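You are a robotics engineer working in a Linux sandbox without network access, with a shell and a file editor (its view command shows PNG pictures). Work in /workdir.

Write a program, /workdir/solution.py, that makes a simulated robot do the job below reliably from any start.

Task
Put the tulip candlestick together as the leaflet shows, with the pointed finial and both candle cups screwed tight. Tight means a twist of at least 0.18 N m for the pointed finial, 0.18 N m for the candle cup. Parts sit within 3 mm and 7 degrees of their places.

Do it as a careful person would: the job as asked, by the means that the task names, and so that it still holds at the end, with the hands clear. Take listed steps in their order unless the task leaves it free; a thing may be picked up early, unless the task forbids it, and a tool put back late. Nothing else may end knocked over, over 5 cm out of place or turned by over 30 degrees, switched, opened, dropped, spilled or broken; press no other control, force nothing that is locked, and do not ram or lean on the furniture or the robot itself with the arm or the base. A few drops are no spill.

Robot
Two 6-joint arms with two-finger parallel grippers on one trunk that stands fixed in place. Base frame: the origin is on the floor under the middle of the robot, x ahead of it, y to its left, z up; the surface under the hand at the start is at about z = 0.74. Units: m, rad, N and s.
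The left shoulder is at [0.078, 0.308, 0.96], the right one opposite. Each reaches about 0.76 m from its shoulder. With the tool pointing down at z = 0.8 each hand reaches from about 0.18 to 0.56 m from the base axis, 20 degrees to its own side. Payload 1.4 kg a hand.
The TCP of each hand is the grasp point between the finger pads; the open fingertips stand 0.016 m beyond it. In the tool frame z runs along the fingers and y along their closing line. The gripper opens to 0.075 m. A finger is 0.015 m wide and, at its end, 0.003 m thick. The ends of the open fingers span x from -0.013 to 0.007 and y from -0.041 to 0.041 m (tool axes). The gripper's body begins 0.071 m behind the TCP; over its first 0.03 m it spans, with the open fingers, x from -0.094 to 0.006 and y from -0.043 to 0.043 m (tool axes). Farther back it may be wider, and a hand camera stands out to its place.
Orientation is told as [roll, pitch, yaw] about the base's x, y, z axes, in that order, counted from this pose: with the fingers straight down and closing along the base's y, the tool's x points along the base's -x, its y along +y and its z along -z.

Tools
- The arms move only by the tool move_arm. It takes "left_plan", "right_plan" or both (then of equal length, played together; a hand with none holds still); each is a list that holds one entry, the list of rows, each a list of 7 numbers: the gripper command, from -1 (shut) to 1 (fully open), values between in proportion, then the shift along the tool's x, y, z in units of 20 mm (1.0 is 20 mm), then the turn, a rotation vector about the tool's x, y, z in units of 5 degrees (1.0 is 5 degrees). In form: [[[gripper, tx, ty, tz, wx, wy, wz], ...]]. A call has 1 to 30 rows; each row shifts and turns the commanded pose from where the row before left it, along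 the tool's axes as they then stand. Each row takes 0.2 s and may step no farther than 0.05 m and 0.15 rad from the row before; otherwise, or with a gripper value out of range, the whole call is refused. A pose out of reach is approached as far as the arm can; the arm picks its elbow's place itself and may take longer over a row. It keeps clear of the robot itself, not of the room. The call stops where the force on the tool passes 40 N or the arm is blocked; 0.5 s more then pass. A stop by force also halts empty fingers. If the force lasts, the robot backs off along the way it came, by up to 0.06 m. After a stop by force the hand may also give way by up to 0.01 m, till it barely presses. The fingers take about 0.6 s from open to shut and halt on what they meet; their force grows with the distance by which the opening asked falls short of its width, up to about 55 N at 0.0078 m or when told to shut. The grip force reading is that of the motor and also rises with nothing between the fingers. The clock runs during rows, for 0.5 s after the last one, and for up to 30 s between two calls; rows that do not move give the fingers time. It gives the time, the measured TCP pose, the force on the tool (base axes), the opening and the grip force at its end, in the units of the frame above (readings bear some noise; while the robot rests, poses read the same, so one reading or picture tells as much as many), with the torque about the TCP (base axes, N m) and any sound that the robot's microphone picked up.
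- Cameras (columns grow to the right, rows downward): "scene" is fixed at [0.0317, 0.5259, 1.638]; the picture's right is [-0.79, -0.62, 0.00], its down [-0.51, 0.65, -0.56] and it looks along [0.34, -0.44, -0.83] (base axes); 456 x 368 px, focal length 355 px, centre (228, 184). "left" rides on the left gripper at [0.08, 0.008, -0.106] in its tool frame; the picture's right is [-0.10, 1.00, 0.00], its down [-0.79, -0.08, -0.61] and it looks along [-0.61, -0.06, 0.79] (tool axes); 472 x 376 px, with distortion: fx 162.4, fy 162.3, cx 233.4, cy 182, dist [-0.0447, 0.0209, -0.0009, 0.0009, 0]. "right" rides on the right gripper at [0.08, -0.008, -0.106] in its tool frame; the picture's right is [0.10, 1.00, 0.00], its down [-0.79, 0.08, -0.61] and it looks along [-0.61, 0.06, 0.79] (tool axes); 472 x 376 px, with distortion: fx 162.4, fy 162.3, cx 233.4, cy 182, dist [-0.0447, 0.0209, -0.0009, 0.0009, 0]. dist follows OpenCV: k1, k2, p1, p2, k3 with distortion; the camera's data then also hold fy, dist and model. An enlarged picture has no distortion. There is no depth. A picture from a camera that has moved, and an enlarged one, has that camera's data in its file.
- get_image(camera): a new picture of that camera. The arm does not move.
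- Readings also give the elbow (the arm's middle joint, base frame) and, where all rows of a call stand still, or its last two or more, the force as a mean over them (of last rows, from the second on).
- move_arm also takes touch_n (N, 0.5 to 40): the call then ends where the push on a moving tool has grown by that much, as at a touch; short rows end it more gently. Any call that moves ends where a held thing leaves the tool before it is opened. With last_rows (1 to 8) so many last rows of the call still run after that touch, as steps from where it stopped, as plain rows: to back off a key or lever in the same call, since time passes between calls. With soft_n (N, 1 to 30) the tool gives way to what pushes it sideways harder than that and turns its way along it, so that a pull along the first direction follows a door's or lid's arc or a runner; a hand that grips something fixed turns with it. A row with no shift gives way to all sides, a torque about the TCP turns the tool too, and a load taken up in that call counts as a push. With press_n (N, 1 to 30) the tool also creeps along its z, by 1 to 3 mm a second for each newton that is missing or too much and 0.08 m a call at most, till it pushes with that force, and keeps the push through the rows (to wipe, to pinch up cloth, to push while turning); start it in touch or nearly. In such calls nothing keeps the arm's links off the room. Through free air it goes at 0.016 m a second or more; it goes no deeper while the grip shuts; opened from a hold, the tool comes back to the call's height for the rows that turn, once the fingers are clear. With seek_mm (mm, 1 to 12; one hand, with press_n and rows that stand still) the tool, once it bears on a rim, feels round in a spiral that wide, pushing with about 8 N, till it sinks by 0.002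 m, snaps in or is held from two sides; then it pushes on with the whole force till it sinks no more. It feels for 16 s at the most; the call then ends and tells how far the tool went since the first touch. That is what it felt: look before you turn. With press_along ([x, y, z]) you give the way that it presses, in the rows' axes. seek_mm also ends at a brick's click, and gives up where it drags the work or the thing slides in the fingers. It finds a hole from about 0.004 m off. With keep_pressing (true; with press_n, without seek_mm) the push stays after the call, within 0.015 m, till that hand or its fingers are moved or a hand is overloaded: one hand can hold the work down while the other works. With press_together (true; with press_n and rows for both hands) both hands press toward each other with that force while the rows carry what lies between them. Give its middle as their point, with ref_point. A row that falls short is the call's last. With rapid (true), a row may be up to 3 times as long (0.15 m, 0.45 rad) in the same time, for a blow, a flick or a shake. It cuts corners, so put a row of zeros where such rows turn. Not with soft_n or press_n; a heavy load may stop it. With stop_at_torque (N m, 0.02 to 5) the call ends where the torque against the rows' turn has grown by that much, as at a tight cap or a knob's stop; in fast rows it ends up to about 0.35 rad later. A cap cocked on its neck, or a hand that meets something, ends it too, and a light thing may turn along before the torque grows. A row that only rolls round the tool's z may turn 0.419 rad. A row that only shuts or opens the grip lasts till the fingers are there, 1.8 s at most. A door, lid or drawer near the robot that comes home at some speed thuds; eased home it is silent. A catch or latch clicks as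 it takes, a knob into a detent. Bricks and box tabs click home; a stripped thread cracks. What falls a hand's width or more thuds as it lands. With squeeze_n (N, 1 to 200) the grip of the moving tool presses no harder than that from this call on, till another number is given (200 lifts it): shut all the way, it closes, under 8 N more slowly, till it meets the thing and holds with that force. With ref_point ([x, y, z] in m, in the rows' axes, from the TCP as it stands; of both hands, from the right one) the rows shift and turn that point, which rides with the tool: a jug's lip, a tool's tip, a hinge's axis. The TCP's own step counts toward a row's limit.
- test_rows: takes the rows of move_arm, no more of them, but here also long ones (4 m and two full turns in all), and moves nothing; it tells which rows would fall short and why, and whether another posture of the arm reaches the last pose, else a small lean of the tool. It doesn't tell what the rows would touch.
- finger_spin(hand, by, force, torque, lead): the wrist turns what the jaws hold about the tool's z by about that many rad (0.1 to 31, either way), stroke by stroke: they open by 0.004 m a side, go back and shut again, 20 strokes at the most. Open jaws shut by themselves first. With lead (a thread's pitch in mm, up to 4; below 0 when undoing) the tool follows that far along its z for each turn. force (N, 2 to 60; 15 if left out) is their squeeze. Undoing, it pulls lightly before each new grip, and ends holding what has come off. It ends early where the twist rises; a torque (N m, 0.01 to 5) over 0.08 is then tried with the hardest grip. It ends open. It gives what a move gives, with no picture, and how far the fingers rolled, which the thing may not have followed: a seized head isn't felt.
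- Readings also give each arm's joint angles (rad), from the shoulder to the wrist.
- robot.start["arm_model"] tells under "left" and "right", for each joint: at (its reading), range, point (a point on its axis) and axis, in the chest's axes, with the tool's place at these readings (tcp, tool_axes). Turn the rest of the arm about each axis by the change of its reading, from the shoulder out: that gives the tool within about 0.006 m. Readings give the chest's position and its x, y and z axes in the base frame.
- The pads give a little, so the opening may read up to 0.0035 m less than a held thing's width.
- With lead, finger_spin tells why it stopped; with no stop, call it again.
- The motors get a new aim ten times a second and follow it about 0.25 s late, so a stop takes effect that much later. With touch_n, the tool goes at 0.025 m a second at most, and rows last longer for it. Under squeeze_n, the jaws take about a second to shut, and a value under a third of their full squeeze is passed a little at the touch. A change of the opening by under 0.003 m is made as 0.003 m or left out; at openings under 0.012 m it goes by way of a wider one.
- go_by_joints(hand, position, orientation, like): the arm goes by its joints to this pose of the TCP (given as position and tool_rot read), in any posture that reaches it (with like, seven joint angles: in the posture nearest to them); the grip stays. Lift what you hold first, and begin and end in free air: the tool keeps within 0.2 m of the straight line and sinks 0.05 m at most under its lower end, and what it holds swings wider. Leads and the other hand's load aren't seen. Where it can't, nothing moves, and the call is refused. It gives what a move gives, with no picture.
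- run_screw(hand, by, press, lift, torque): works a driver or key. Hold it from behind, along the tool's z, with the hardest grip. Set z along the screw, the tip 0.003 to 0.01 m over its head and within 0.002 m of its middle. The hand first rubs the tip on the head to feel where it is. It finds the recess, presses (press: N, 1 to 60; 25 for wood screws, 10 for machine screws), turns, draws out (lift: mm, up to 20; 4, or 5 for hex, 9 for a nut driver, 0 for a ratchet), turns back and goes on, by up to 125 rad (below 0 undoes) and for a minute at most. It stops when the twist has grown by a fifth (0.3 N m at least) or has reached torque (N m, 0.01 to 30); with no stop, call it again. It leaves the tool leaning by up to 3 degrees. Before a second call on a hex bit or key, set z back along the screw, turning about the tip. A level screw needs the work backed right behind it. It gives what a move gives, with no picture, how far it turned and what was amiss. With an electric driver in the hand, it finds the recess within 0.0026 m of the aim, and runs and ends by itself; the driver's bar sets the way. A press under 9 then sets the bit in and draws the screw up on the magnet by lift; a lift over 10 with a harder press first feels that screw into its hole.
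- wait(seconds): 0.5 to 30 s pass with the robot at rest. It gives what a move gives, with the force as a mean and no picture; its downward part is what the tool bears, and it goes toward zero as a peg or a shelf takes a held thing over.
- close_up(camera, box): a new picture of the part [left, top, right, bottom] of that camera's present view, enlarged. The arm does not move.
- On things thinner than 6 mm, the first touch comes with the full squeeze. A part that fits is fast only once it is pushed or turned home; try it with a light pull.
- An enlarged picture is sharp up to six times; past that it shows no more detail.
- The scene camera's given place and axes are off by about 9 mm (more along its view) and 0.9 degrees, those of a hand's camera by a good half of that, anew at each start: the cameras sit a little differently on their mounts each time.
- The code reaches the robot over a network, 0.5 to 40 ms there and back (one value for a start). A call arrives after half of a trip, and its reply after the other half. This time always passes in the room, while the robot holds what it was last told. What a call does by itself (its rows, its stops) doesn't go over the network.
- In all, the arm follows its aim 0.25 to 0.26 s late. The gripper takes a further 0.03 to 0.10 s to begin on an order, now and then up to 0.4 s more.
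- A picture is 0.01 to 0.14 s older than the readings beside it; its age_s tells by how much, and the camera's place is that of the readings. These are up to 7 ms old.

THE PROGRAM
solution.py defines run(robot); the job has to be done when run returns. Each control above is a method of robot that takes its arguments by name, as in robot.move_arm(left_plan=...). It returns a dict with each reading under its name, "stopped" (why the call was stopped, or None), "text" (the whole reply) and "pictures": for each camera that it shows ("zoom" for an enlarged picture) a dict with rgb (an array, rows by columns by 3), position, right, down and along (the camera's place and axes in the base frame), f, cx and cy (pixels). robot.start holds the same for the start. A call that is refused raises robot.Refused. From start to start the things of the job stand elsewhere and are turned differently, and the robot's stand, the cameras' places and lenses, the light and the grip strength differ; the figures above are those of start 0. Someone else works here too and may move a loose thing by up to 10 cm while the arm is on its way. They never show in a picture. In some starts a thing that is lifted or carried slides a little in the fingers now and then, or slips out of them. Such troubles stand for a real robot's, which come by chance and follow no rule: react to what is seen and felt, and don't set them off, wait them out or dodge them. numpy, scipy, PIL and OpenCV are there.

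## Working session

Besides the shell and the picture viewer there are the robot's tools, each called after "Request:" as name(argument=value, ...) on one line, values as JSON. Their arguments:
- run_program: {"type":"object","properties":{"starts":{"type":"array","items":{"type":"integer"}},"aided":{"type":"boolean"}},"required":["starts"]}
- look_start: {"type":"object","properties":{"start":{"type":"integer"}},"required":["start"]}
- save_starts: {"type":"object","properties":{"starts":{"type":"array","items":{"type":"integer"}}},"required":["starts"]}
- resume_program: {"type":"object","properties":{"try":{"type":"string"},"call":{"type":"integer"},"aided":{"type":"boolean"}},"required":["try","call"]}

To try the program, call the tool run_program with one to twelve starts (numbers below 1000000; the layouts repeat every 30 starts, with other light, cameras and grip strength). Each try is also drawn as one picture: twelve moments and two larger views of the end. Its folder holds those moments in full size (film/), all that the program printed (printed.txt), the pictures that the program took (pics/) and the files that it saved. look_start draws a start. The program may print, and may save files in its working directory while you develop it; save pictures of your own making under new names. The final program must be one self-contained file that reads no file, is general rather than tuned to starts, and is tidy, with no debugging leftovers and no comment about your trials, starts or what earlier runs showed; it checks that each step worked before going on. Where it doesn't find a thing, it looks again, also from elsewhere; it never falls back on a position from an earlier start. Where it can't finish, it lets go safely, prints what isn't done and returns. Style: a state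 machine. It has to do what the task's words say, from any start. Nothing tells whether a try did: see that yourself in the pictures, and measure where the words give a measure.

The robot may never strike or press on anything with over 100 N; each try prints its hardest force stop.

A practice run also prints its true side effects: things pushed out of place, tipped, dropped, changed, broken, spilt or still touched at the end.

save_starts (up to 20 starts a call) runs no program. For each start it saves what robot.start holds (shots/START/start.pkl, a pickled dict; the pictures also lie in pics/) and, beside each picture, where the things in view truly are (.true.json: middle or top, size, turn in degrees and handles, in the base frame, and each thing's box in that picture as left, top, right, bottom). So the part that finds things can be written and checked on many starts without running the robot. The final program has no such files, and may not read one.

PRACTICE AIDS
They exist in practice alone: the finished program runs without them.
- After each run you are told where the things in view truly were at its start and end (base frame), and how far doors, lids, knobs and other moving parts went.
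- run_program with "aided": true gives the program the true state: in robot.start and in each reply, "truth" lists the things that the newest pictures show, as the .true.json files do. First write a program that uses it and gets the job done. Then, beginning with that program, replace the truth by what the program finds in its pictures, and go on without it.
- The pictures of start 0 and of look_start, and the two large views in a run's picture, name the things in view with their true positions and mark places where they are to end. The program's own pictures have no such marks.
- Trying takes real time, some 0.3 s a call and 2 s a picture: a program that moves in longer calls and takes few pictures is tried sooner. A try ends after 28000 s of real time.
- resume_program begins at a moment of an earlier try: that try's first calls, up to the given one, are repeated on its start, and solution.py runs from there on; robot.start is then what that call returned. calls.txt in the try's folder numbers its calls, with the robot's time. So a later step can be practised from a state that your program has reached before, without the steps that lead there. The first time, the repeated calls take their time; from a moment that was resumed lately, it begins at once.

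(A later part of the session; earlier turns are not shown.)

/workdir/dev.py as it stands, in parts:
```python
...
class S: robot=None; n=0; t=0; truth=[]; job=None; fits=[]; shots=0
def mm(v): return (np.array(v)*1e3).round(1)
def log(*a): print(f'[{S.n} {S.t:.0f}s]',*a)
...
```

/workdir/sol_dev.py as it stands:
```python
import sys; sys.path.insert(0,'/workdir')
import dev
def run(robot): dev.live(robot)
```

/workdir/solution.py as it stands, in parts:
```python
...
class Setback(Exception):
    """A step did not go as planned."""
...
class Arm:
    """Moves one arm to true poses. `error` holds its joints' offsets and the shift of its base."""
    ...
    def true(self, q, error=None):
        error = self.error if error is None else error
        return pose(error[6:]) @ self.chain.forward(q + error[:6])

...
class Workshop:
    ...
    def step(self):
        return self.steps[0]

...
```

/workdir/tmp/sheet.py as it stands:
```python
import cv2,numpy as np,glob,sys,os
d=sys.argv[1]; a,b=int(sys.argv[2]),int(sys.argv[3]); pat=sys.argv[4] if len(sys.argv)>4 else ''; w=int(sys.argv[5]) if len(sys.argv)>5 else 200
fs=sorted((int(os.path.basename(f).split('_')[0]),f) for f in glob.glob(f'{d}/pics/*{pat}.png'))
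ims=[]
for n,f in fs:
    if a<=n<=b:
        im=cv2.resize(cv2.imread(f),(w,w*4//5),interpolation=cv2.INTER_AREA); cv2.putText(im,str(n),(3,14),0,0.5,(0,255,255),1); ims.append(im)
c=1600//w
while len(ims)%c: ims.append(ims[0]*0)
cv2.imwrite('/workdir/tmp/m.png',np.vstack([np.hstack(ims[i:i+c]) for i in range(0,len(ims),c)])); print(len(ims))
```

```bash
cd /workdir && cat src/d_arm.py
```

```text
# ---------------------------------------------------------------- the arms

class Chain:
    """The six joints of an arm as the robot believes them to be."""
    JOINTS = [0, 1, 3, 4, 5, 6]

    def __init__(self, start, side):
        model = start['arm_model'][side]
        chest = pose(start['chest position'], squared(start['chest axes']))
        self.rest, self.range, points, axes = [np.array(model[key])[self.JOINTS]
                                               for key in ('at', 'range', 'point', 'axis')]
        self.points, self.axes = apply(chest, points), unit(axes @ chest[:3, :3].T)
        self.tool = chest @ pose(model['tcp'], squared(model['tool_axes']))

    def walk(self, q):
        R, t, axes, points = np.eye(3), np.zeros(3), [], []
        for point, axis, angle in zip(self.points, self.axes, q - self.rest):
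            axes.append(R @ axis)
            points.append(R @ point + t)
            R = R @ turn(axis * angle)
            t = points[-1] - R @ point
        return pose(t, R) @ self.tool, np.array(axes), np.array(points)

    def forward(self, q):
        return self.walk(q)[0]

    def solve(self, T, q):
        """The joint angles near `q` that come closest to T, and by how much they miss it."""
        for _ in range(25):
            now, axes, points = self.walk(q)
            miss = np.concatenate([T[:3, 3] - now[:3, 3], turn_of(T[:3, :3] @ now[:3, :3].T)])
            if np.abs(miss).max() < 2e-5:
                break
            J = np.hstack([np.cross(axes, now[:3, 3] - points), axes]).T
            step = np.linalg.solve(J.T @ J + 1e-4 * np.eye(6), J.T @ miss)
            q = np.clip(q + step * min(1, 0.5 / np.abs(step).max()), *self.range.T)
        return q, np.abs(miss).max()


class Arm:
    """Moves one arm to true poses. `error` holds its joints' offsets and the shift of its base."""
    SHAKE = np.array([0.012, 0.02, -0.02, 0.02, 0.02, 0.02])     # rad, to ease a part into a close fit
    TREMBLE = np.array([0.007, 0, 0, 0, 0.007, 0.012])           # rad, to free the joints that bear no weight
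    PLAY = np.array([0.008, 0.014, 0.022, 0.02, 0.006, 0.014])   # rad, by which friction holds each joint back
    MARGIN = np.array([[0.05, 0.05, 0.3, 0.04, 0.05, 0.05], [-0.05, -0.05, -0.04, -0.04, -0.05, -0.05]])

    def __init__(self, robot, side):
        self.robot, self.side = robot, side
        self.chain = Chain(robot.start, side)
        self.error, self.droop, self.balance = np.zeros(9), np.zeros(6), np.ones(3)
        self.opening, self.load, self.grasped = WIDE_OPEN, None, 0.0
        self.q, self.came, self.adrift = self.chain.rest, np.zeros(6), False
        self.command = self.read(robot.start)
        self.goal = self.aim = self.q   # where the joints should be, and where they are sent to get there
        self.mount = self.given_mount = inv(self.command) @ self.camera_of(robot.start['pictures'][side])

    # -------- where the hand is

    def read(self, reply):
        self.gap, self.moment = reply[self.side + '_finger_gap'], reply[self.side + '_moment']
        self.pressing = np.linalg.norm(reply[self.side + '_wrist_force']) > 13
        roll, pitch, yaw = reply[self.side + '_tool_rot']
        reported = pose(reply[self.side + '_position'], hand_axes(yaw, -pitch) @ turn([-roll, 0, 0]))
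        self.joints = list(reply[self.side + '_joint angles'])
        self.q = self.chain.solve(reported, np.array(self.joints)[Chain.JOINTS])[0]
        return reported

    def true(self, q, error=None):
        error = self.error if error is None else error
        return pose(error[6:]) @ self.chain.forward(q + error[:6])

    @property
    def T(self):
        return self.true(self.q)

    @property
    def shoulder(self):
        return self.chain.points[0] + self.error[6:]

    def bearing(self, point):
        return heading(point - self.shoulder)

    def distance(self, point):
        return np.hypot(*(point - self.shoulder)[:2])

    def solve(self, T, near=None):
        """The joint readings that bring the hand to T, or None."""
        first = self.chain.rest if near is None else near + self.error[:6]
        q, miss = self.chain.solve(pose(-self.error[6:]) @ T, first)
        low, high = self.chain.range.T + self.MARGIN
        q = q - self.error[:6]
        return q if miss < 1e-4 and (q > low).all() and (q < high).all() and not self.cramped(q) else None

    def cramped(self, q):
        """Whether the elbow is folded, or the camera drawn in, so far that the arm may meet the robot's shoulders."""
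        x, y, z = (self.chain.forward(q) @ self.given_mount)[:3, 3]
        return q[2] > 149 * DEG or np.linalg.norm([x - 0.05, max(0, abs(y) - 0.3), z - 0.93]) < 0.105

    def reaches(self, *poses):
        return all(self.solve(T) is not None for T in poses)

    def hand(self, gap=None):
        return fingers(self.gap if gap is None else gap) + PALM

    def holds(self):
        return self.load is not None and abs(self.gap - self.grasped) < 4 * MM

    def bulk(self, gap=None):
        """Points all over the hand and its load, in the tool frame."""
        return (self.hand(gap) + CAMERA + (self.load.solids() if self.load else Shape())).skin()

    # -------- moving

    def play(self, aims, **options):
        """Sends the joints through the given aims, a row for each. Tells whether it got through them all."""
        aims, alarms = list(aims), 0
        while aims:
            rows, command = [], self.command
            for aim in aims[:30]:
                step = inv(command) @ self.chain.forward(aim)
                command = command @ step
                rows.append([2 * self.opening / WIDE_OPEN - 1, *step[:3, 3] / 0.02, *turn_of(step[:3, :3]) / (5 * DEG)])
            reply = self.robot.move_arm(**{self.side + '_plan': [np.array(rows).tolist()]}, **options)
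            before, reported, stop = self.q, self.read(reply), reply['stopped']
            self.came = self.q - before
            short = re.search(r'row (\d+): (.*?); short by', reply['text'])  # such a row is the call's last
            self.adrift |= bool(short)
            if not stop and not short:
                self.command, self.aim, aims = self.chain.forward(aim), aim, aims[30:]
                continue
            self.command, self.aim, alarms = reported, self.q, alarms + 1
            if stop:
                row = re.search(r'row (\d+)', stop)
                aims = aims[min(int(row[1]) if row else 1, len(rows)) - 1:]
                harmless = 'left the tool' in stop and (self.holds() or 'squeeze_n' in options)
            else:
                aims, harmless = aims[int(short[1]):], 'other arm' not in short[2]
            if not harmless or alarms > 4:
                self.goal = self.q
                if stop and 'stop_at_torque' in options:
                    return False
                self.droop = np.zeros(6)
                raise Setback(f'the {self.side} arm was stopped: {stop or short[2]}')
            aims = aims and self.between(self.q, aims[0]) + aims[1:]
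        return True

    def anchor(self):
        """After a row that fell short, tells the robot outright which pose is meant, or else to stay where it is."""
        adrift, self.adrift = self.adrift, False
        for _ in range(2 * adrift):
            R = self.command[:3, :3] @ hand_axes(0).T
            angles = [np.arctan2(R[2, 1], R[2, 2]), -np.arcsin(R[2, 0]), np.arctan2(R[1, 0], R[0, 0])]
            try:
                self.read(self.robot.go_by_joints(hand=self.side, position=self.command[:3, 3].tolist(),
                                                  orientation=angles, like=self.joints))
                return
            except self.robot.Refused:
                self.command, self.goal, self.aim = self.chain.forward(self.q), self.q, self.q

    def between(self, start, end, stride=35 * MM, swing=0.125):
        far, angle = apart(self.chain.forward(start), self.chain.forward(end))
        count = int(max(far / stride, angle / swing, np.abs(end - start).max() / 0.15)) + 1
        return list(np.linspace(start, end, count + 1)[1:])

    def follow(self, path, shake=(0, 0, 0, 0, 0, 0), fade=0):
        """Follows joint angles. Shaking the joints, less and less for `fade` more rows, frees them of friction."""
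        path = np.array(path) + np.linspace(self.aim - self.goal, self.droop, len(path) + 1)[1:]
        left = np.arange(len(path) + fade)[::-1]
        swings = np.minimum(1, left / max(fade, 1)) * (-1) ** left
        aims = np.vstack([path, *path[-1:].repeat(fade, 0)]) + np.outer(swings, shake)
        self.goal = path[-1] - self.droop
        self.play([aim for a, b in zip([self.aim, *aims], aims) for aim in self.between(a, b, 48 * MM, 0.146)])

    def trace(self, poses):
        path = [self.goal]
        for T in poses:
            path.append(self.solve(T, path[-1]))
            if path[-1] is None:
                raise Setback(f'the {self.side} arm cannot reach that far')
        return path[1:]

    def glide(self, T, stride=15 * MM, **shaking):
        """Moves the hand in a straight line."""
        start = self.true(self.goal)
        far, angle = apart(start, T)
        count = int(max(far / stride, angle / 0.08)) + 1
        self.follow(self.trace([blend(start, T, (i + 1) / count) for i in range(count)]), **shaking)

    def glide_first(self, poses, stride=15 * MM):
        """Glides to the first of the poses that is within reach, if any is."""
        for T in poses:
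            if self.solve(T, self.goal) is not None:
                return self.glide(T, stride)

    def sweep(self, poses, **options):
        """Goes through poses that lie up to 0.4 rad apart, a row for each."""
        path = self.trace(poses)
        self.goal = path[-1]
        return self.play([q + self.droop for q in path], rapid=True, **options)

    def nudge(self, T):
        """A short move from where the hand really is, allowing for the joints to lag as they do now."""
        lag = self.aim - self.q
        onward = self.came * (self.trace([T])[0] - self.q) > 1e-5
        self.goal, self.droop = self.q, lag - ~onward * np.clip(lag - self.droop, -self.PLAY, self.PLAY) / 2
        self.glide(T, 10 * MM, shake=self.TREMBLE, fade=2)

    def settle(self, T, within):
        for _ in range(4):
            if apart(self.T, T)[0] > within and not self.pressing:
                self.nudge(T)

    def creep(self, T, way=-UP):
        """Closes in on T along `way` in ever shorter steps, keeping to the line. Tells whether it got there."""
        lefts = []
        while len(lefts) < 5 or lefts[-5] - lefts[-1] > 1.5 * MM:
            lefts.append((T - self.T)[:3, 3] @ way)
            if lefts[-1] < 1 * MM:
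                return True
            if self.pressing and len(lefts) > 1 and lefts[-2] - lefts[-1] < 1 * MM:
                break
            self.nudge(pose(-way * max(0, lefts[-1] - np.clip(0.4 * lefts[-1], 3 * MM, 15 * MM))) @ T)
        return False

    def fingers_to(self, opening, squeeze=200):
        self.opening = min(opening, WIDE_OPEN)
        self.play([self.aim], squeeze_n=squeeze)

    def close_on(self, kind):
        if self.opening == 0:  # fingers that have just lost their hold may still be on their way
            self.play([self.aim] * 9, squeeze_n=kind.squeeze)
        else:
            self.fingers_to(0, kind.squeeze)
        self.grasped = self.gap

    def let_go(self, back, spare=22 * MM):
        """Opens the fingers if they grip something and draws the hand back along them, as far as it can."""
        self.load = None
        if self.opening == 0 and self.gap > 4 * MM:
            self.fingers_to(self.gap + spare)
        self.goal, self.droop = self.q, np.zeros(6)
        self.glide_first([backed(self.T, back), lifted(backed(self.T, back / 2), back / 2), lifted(self.T, back / 2)])

    def raised(self, q, bulk, floor):
        """A posture near q with all of the hand above `floor`, drawn in towards the shoulder where it must be."""
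        T = self.true(q)
        lift = max(0, floor - apply(T, bulk)[:, 2].min()) * UP
        outward = towards(self.bearing(T[:3, 3]))
        options = (self.solve(pose(lift - back * outward) @ T, q) for back in np.arange(0, 0.25, 0.02))
        return next((option for option in options if option is not None), q)

    def travel(self, T, scenery):
        """Takes the hand to T by the lowest way that keeps clear of the scenery."""
        self.anchor()
        goal, bulk = self.solve(T), self.bulk()
        if goal is None:
            raise Setback(f'the {self.side} arm cannot reach that far')
        ends = [self.true(self.goal), T]
        rooms = np.array([scenery.room(apply(end, bulk)) for end in ends])
        short = np.hypot(*(ends[0] - T)[:2, 3]) < 0.06

        def spare_at(via):
            """Room beyond what is needed, which is less near the ends of the way."""
            needed = min(25 * MM, *rooms + [0.25 * apart(via, end)[0] for end in ends])
            return scenery.room(apply(via, bulk)) - needed

        ways = []
        for floor in [0] * int(short) + [0.865, 0.9, 0.94, 0.98, 1.01]:
            corners = [self.goal, self.raised(self.goal, bulk, floor), self.raised(goal, bulk, floor), goal]
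            path = [q for a, b in zip(corners, corners[1:]) for q in self.between(a, b, (22 if self.load else 35) * MM)]
            spare = min(spare_at(self.true(q)) for q in path)
            ways.append((spare, path))
            if spare > -2 * MM:
                break
        spare, path = max(ways, key=lambda way: way[0])
        if spare < -15 * MM:
            raise Setback(f'the {self.side} arm has no free way')
        self.droop = self.droop * short
        self.follow(path)
        self.anchor()
        self.come_to_rest()

    def come_to_rest(self):
        """A soft arm may sway for a while after a long move."""
        for _ in range(4):
            before = self.T
            self.read(self.robot.wait(seconds=0.5))
            if apart(before, self.T)[0] < 1 * MM:
                return

    # -------- looking

    @staticmethod
    def camera_of(data):
        return pose(data['position'], squared([data['right'], data['down'], data['along']]))

    def view_with(self, data, *wider):
        self.q = self.chain.solve(self.camera_of(data) @ inv(self.given_mount), self.q)[0]
        return View(self.T @ self.mount, [*wider, Picture(data, self.balance)], self.hand().placed(inv(self.mount)))

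    def look(self, points=None):
        """A view with the whole picture and, if points are given, an enlarged one of them."""
        view = self.view_with(self.robot.get_image(camera=self.side)['pictures'][self.side])
        return view if points is None else self.enlarge(view, points)

    def enlarge(self, view, points):
        whole = view.pictures[0]
        uv = whole.distorted(view.pixels(whole, points).clip(0, whole.size))
        half = whole.size / 2 * np.clip(((np.ptp(uv, axis=0) + 8) / whole.size).max(), 1 / 6, 1)
        middle = np.clip((uv.min(0) + uv.max(0)) / 2, half, whole.size - half)
        box = np.concatenate([middle - half, middle + half]).clip(0).tolist()
        return self.view_with(self.robot.close_up(camera=self.side, box=box)['pictures']['zoom'], *view.pictures)

    def tune_camera(self):
        """Sets the white balance by the cloth and the camera's true mount by the fingers. Tells whether it saw them."""
        picture = self.look().pictures[0]
        cloth = picture.rgb[picture.mask('green') > 0]
        if len(cloth) > 1000:
            self.balance = self.balance * CLOTH / np.median(cloth, axis=0)
        shape, T = fingers(self.gap), self.T
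        view = self.look(apply(T, [(x, y, z) for x, z in ((0.01, 0.03), (-0.03, -0.02)) for y in (-0.06, 0.06)]))
        view.gripper = Shape()
        starts = [pose(shift * MM * view.T[:3, 2]) @ T for shift in range(-24, 25, 4)]
        seen = best_fit(shape, starts, (4, 4, 0.35, 0.35), view, 20 * MM)
        if seen.support > 0.38:
            self.mount = inv(seen.T) @ view.T
        return seen.support > 0.38

    def aimed(self, point, yaw, slope, distance, offset=18 * DEG):
        """The hand's pose for seeing `point` along `yaw`, `slope` down from level, `offset` off the fingers' line."""
        axes = hand_axes(yaw, np.pi / 2 - slope - offset)
        eye = point - distance * (np.cos(slope) * towards(yaw) - np.sin(slope) * UP)
        return pose(eye - axes @ self.mount[:3, 3], axes)


class Scenery:
    """What a hand has to keep clear of: the given points, the table and the robot's trunk."""

    def __init__(self, *clouds):
        self.tree = cKDTree(np.vstack([np.zeros((1, 3)), *clouds]))

    def gap(self, points):
        """How far the points are from everything but the table."""
        trunk = np.maximum(points[:, 0] - 0.115, points[:, 2] - 0.93).min()
        return min(self.tree.query(points, distance_upper_bound=0.08)[0].min(), 0.08, trunk)

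    def room(self, points):
        return min(self.gap(points), points[:, 2].min() - TABLE)
```

```bash
cd /workdir && awk '$2>190 && $2<430' runs/039_start1033/calls.txt | sed -n '1p;$p'; python3 tmp/sheet.py runs/039_start1033 200 420 zoom 160
```

```text
257 190.3 s move_arm
509 429.5 s move_arm
70
```

View /workdir/tmp/m.png

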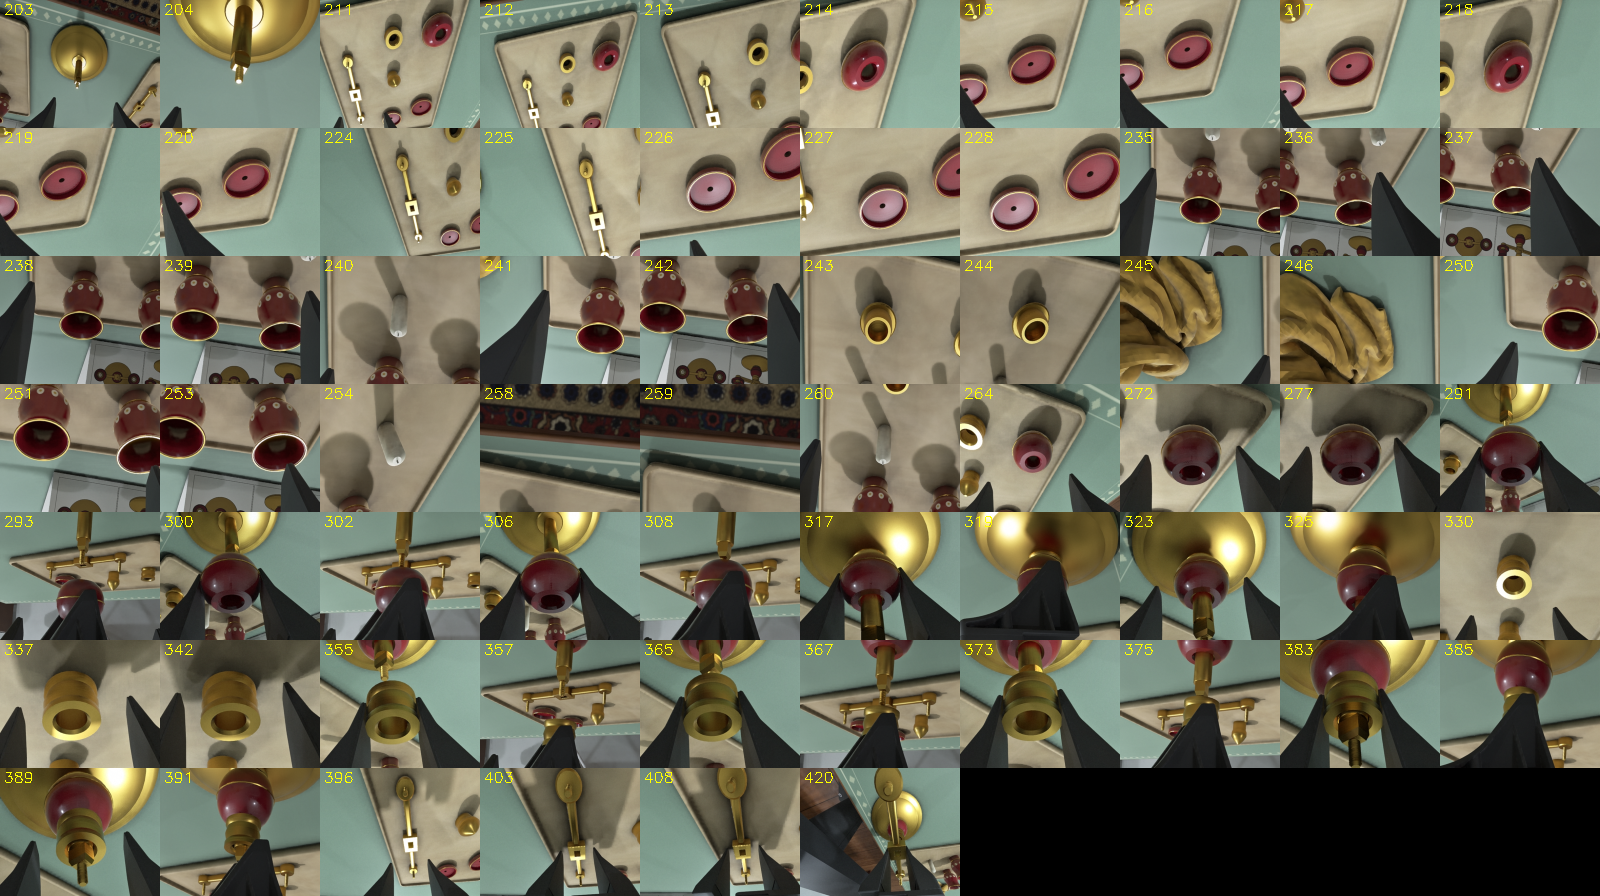

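```bash
cd /workdir && python3 tmp/sheet.py runs/039_start1033 420 800 zoom 130
```

```text
72
```

View /workdir/tmp/m.png

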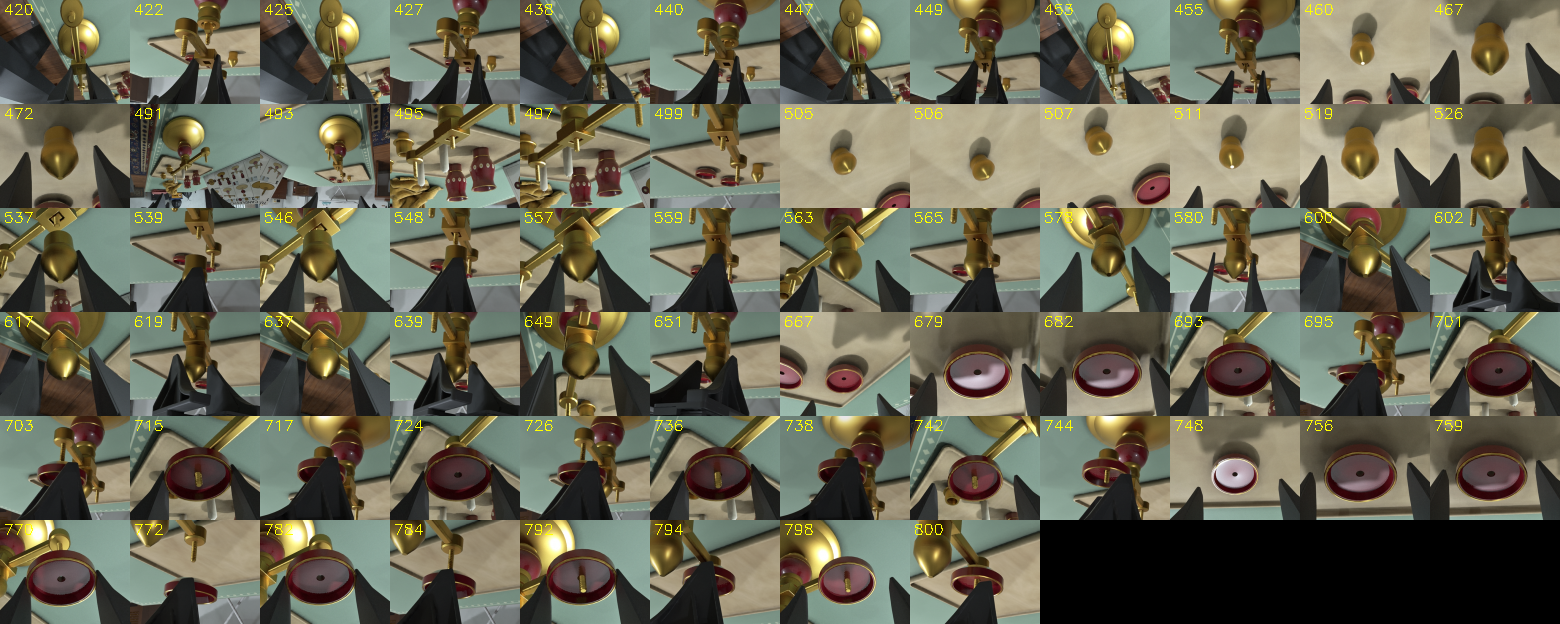

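```bash
cd /workdir && grep -H "left the tool" runs/0*/printed.txt | cut -c1-150 | tail -20; sed -n 120,160p dev.py; cat hooks.py | head -80
```

```text
runs/018_start0/printed.txt:Setback in place: the left arm was stopped: stopped in row 17 (left hand): the held thing left the tool; the commanded pos
runs/020_start17/printed.txt:Setback in fetch: the right arm was stopped: stopped in row 1 (right hand): the held thing left the tool; the commanded p
runs/026_start0/printed.txt:Setback: the left arm was stopped: stopped in row 5 (left hand): the held thing left the tool; the commanded pose is now t
runs/028_start31/printed.txt:Setback: the left arm was stopped: stopped in row 5 (left hand): the held thing left the tool; the commanded pose is now 
runs/036_start1021/printed.txt:Setback: the left arm was stopped: stopped in row 7 (left hand): the held thing left the tool; the commanded pose is no
runs/036_start1022/printed.txt:Setback: the left arm was stopped: stopped in row 5 (left hand): the held thing left the tool; the commanded pose is no
runs/036_start1022/printed.txt:Setback: the left arm was stopped: stopped in row 7 (left hand): the held thing left the tool; the commanded pose is no
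runs/036_start1024/printed.txt:Setback: the left arm was stopped: stopped in row 4 (left hand): the held thing left the tool; the commanded pose is no
runs/036_start1027/printed.txt:Setback: the left arm was stopped: stopped in row 8 (left hand): the held thing left the tool; the commanded pose is no
runs/039_start1033/printed.txt:Setback: the left arm was stopped: stopped in row 5 (left hand): the held thing left the tool; the commanded pose is no
    L=open('log.txt').read().split('\n')
    print('\n'.join(l[:70] for l in L if l.startswith(('Not ','The ','Trace')) or l.startswith('Setback') and 'injected' not in l or 'END' in l))
def replay(d,state=None,stop=10**9):
    d=os.path.abspath(d); first=int(open(d+'/first').read()) if os.path.exists(d+'/first') else 0
    if state is not None: state=sorted(glob.glob(f'{d}/st/{state:04d}_*'),key=os.path.getmtime)[0]
    R=Replay(d,int(os.path.basename(state)[:4])-first if state else 0,stop); os.makedirs('/workdir/tmp/rp',exist_ok=True); os.chdir('/workdir/tmp/rp')
    try: go(R,state,False)
    except End as e: print('replay ended:',e)
if __name__=='__main__':
    import dev
    dev.replay(sys.argv[1],*[int(a) for a in sys.argv[2:]])
from dev import *
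import main as M
states('prepare find_foot measure_foot find_parts move_foot next_step search fetch place check screw review recover finish put_down'.split())
@after(Arm,'tune_camera')
def _(r,a): d=inv(a.given_mount)@a.mount; log('mount',a.side,mm(d[:3,3]),np.degrees(turn_of(d[:3,:3])),a.balance*100)
@after(Job,'sight_foot')
def _(r,j,a,g=None):
    log('sight',a.side,r and versus(FOOT,r[1]).split(' yaw')[0],'q',np.degrees(a.q).round(0))
    if r: b=fit([Body(STEM,r[1])],[r[0]],passes=[(3,9)]); show('foot',[r[0]],[b],text=f'{b.support:.2f}',levels=(1,2))
@after(M,'calibrate')
def _(r,arms,s):
    for a in arms: log('cal',a.side,np.degrees(r[0][a][:6]),mm(r[0][a][6:]))
    log('misfit',r[2],[mm(p) for p in r[1].values()])
@after(Job,'measure_foot')
def _(r,j): log('foot',mm(j.foot[:3,3]),versus(FOOT,j.foot))
@after(M,'examine')
def _(b,view,kind,T,*a):
    log('  exam',kind.name,mm(b.T[:3,3]),f'tilt {np.degrees(tilt_of(b.T)):.0f} sup {b.support:.2f} score {b.score:.2f} n {b.count}',versus(kind,b.T)); show('exam_'+kind.name.split()[-1],[view],[b],text=f'{kind.name} {b.score:.2f}')
@after(Job,'survey')
def _(r,j,*a,**k): log('loose',[(t.kind.name.split()[-1],*(t.T[:2,3]*1e3).round().astype(int).tolist()) for t in j.loose])
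states(['step_done'])
@after(M,'fit')
def _(r,bodies,views,screens=Shape(),passes=None):
    if len(bodies)==2: S.lastfit=(bodies,views,screens)
    if len(views)==2 and len(bodies)==1 and views[1].pictures[-1] is not getattr(S,'lp',None) and sys._getframe(2).f_code.co_name=='review':
        log('  review',len(r.shape),f'sup {r.support:.2f} n {r.count}',mm(r.T[:3,3]),f'yaw {np.degrees(heading(r.T[:3,0])):.1f}'); show(f'rev{len(r.shape)}',views,[r],screens)
@after(M,'work_spot')
def _(r,*a): log('spot',mm(r))
@after(Arm,'settle')
def _(r,a,T,*x,**k): log('   settle',a.side[0],mm(a.T[:3,3]-T[:3,3]),f'{np.degrees(apart(a.T,T)[1]):.1f}')
oldn=Arm.nudge; NUD=[]
def nudge(a,T): oldn(a,T); NUD.append(' '.join(f'{x:.1f}' for x in mm(a.T[:3,3]-T[:3,3])))
Arm.nudge=nudge
oldc=Arm.creep
def creep(a,*x):
    NUD.clear(); r=oldc(a,*x); log('   creep',r,' | '.join(NUD)); return r
Arm.creep=creep
@after(Job,'take')
def _(r,j,a,thing,*x): log('took',thing.kind.name,f'gap {a.gap*1e3:.1f} miss',mm((inv(r)@a.T)[:3,3]),f'pitch {180-np.degrees(tilt_of(r)):.0f}','load',mm(apply(a.load.T,thing.kind.grip_z*MM*UP)),f'lean {np.degrees(np.arccos(-a.load.T[2,2])):.0f}')
@after(Job,'watch')
def _(r,j,a,p,*x,**k): c=a.T@a.mount; log('watch',a.side,mm(c[:3,3]-p),'q',np.degrees(a.q).round(0))
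old=Job.measure
def measure(j,T,spread,*x,**k):
    try: return old(j,T,spread,*x,**k)
    finally:
        (p,s),views,sc=S.lastfit; kind=j.step.kind; loc=inv(s.T@j.step.seat)@p.T; w=j.watcher
        tp=true_of(kind,p.T); tf=true_of(FOOT,s.T); ta=true_of(ARM,s.T); tx=''
        if tp and tf:
            seat=np.array(tf['centre'])+[0,0,-0.06+j.step.z*MM]
            if j.step.x and ta: seat[:2]=ta['centre'][:2]; d=towards(ta['yaw']*DEG); seat+=d*np.sign(d@s.T[:3,0])*j.step.x*MM
            tx=f"true{mm(np.array(tp['centre'])-kind.middle-seat)} tilt{tp['tilt']} foot{mm(np.array(tf['centre'])[:2])}y{tf['yaw']}"
        log('  meas',mm(s.T[:3,:3]@loc[:3,3]),f'lean{np.degrees(tilt_of(loc)):.1f}'+('' if kind.round else f' yaw{np.degrees(wrap(heading(loc[:3,0]),np.pi)):.1f}'),f'sup {p.support:.2f}/{s.support:.2f} dp',mm(p.T[:3,3]-T[:3,3]),'w',mm(apply(views[1].T@inv(w.T@w.mount),T[:3,3])-T[:3,3]),tx)
        show('meas',views,[p,s],sc,f'{kind.name} {p.support:.2f} {s.support:.2f}')
Job.measure=measure

@after(Arm,'sweep')
def _(r,a,p,**k):
    if a.opening==0: log('   roll',len(p),r,a.moment[2],a.gap)
@after(Job,'find_in_hand')
def _(b,j,a,v):
    T=a.T@a.load.T; d=np.abs(a.load.kind.box(b.T)-a.load.kind.box(T)).max()
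    if d>3*MM: log('  inhand',f'sup {b.support:.2f}',mm((inv(a.T)@b.T-a.load.T)[:3,3]),f'{np.degrees(tilt_of(inv(T)@b.T)):.0f}deg'); show('inhand',[v],[b],a.hand().placed(a.T))
oldnote=Job.note
def note(j,t):
    log('SETBACK',t,[(x['name'].split()[-1],mm(x['centre']).astype(int).tolist(),x['tilt']) for x in S.truth if x['name'].endswith(j.step.kind.name)] if j.steps else '')
    if isinstance(t,Exception) and not isinstance(t,Setback): traceback.print_exception(t,file=sys.stdout)
    oldnote(j,t)
    if j.setbacks>=CONF.get('patience',99) or time.time()-S.t0>CONF.get('real',1e9): j.setbacks=99
Job.note=note
@after(Job,'step_done')
def _(r,j):
    if len(j.built)>=CONF.get('until',99): j.setbacks=99
CONF=json.load(open('/workdir/conf.json'))
if CONF.get('script'): exec(open('/workdir/'+CONF['script']).read())
```

```bash
cd /workdir && cat > drops2.py <<'E'
# dev only: opens the fingers during a lift or a carry, in randomly chosen steps
PLAN={}; RNG=[]
_oldfollow=Arm.follow
def follow(a,path,*x,**k):
    j=S.job; names=[sys._getframe(i).f_code.co_name for i in (1,2,3,4)]
    if not RNG:
        RNG.append(np.random.default_rng(int(abs(a.robot.start['left_position'][0])*1e4)+CONF.get('seed',0)))
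        for key in RNG[0].choice(CONF.get('keys',range(12)),CONF['count'],replace=False): PLAN[int(key)]=('lift' if RNG[0].random()<CONF.get('lift',0.35) else 'carry',RNG[0].uniform(*CONF.get('when',(0.1,0.95))))
        log('PLAN',PLAN)
    key=len(j.built); where='lift' if 'lift_clear' in names and 'fetch' in names else 'carry' if names[:2]==['travel','place'] else None
    if a.load and key in PLAN and PLAN[key][0]==where and len(path)>3:
        share=PLAN.pop(key)[1]; n=min(int(len(path)*share),24) if where=='carry' else max(0,len(path)-2-int(share*2))
        real=a.robot.r
        class Opener:
            Refused=real.Refused
            def move_arm(s,**kw):
                for row in kw[a.side+'_plan'][0][n:]: row[0]=1.0
                return real.move_arm(**kw)
        a.robot.r=Opener()
        try: _oldfollow(a,path[:n+4])
        finally: a.robot.r=real
        log('DROPPED',j.step.kind.name,where,'at',mm(a.true(path[n])[:3,3]))
        raise Setback('injected drop '+j.step.kind.name)
    return _oldfollow(a,path,*x,**k)
Arm.follow=follow
E
echo '{"patience":12,"real":6000,"script":"drops2.py","count":3,"seed":7}' > conf.json; cp sol_dev.py solution.py
```

```text
(no output)
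```

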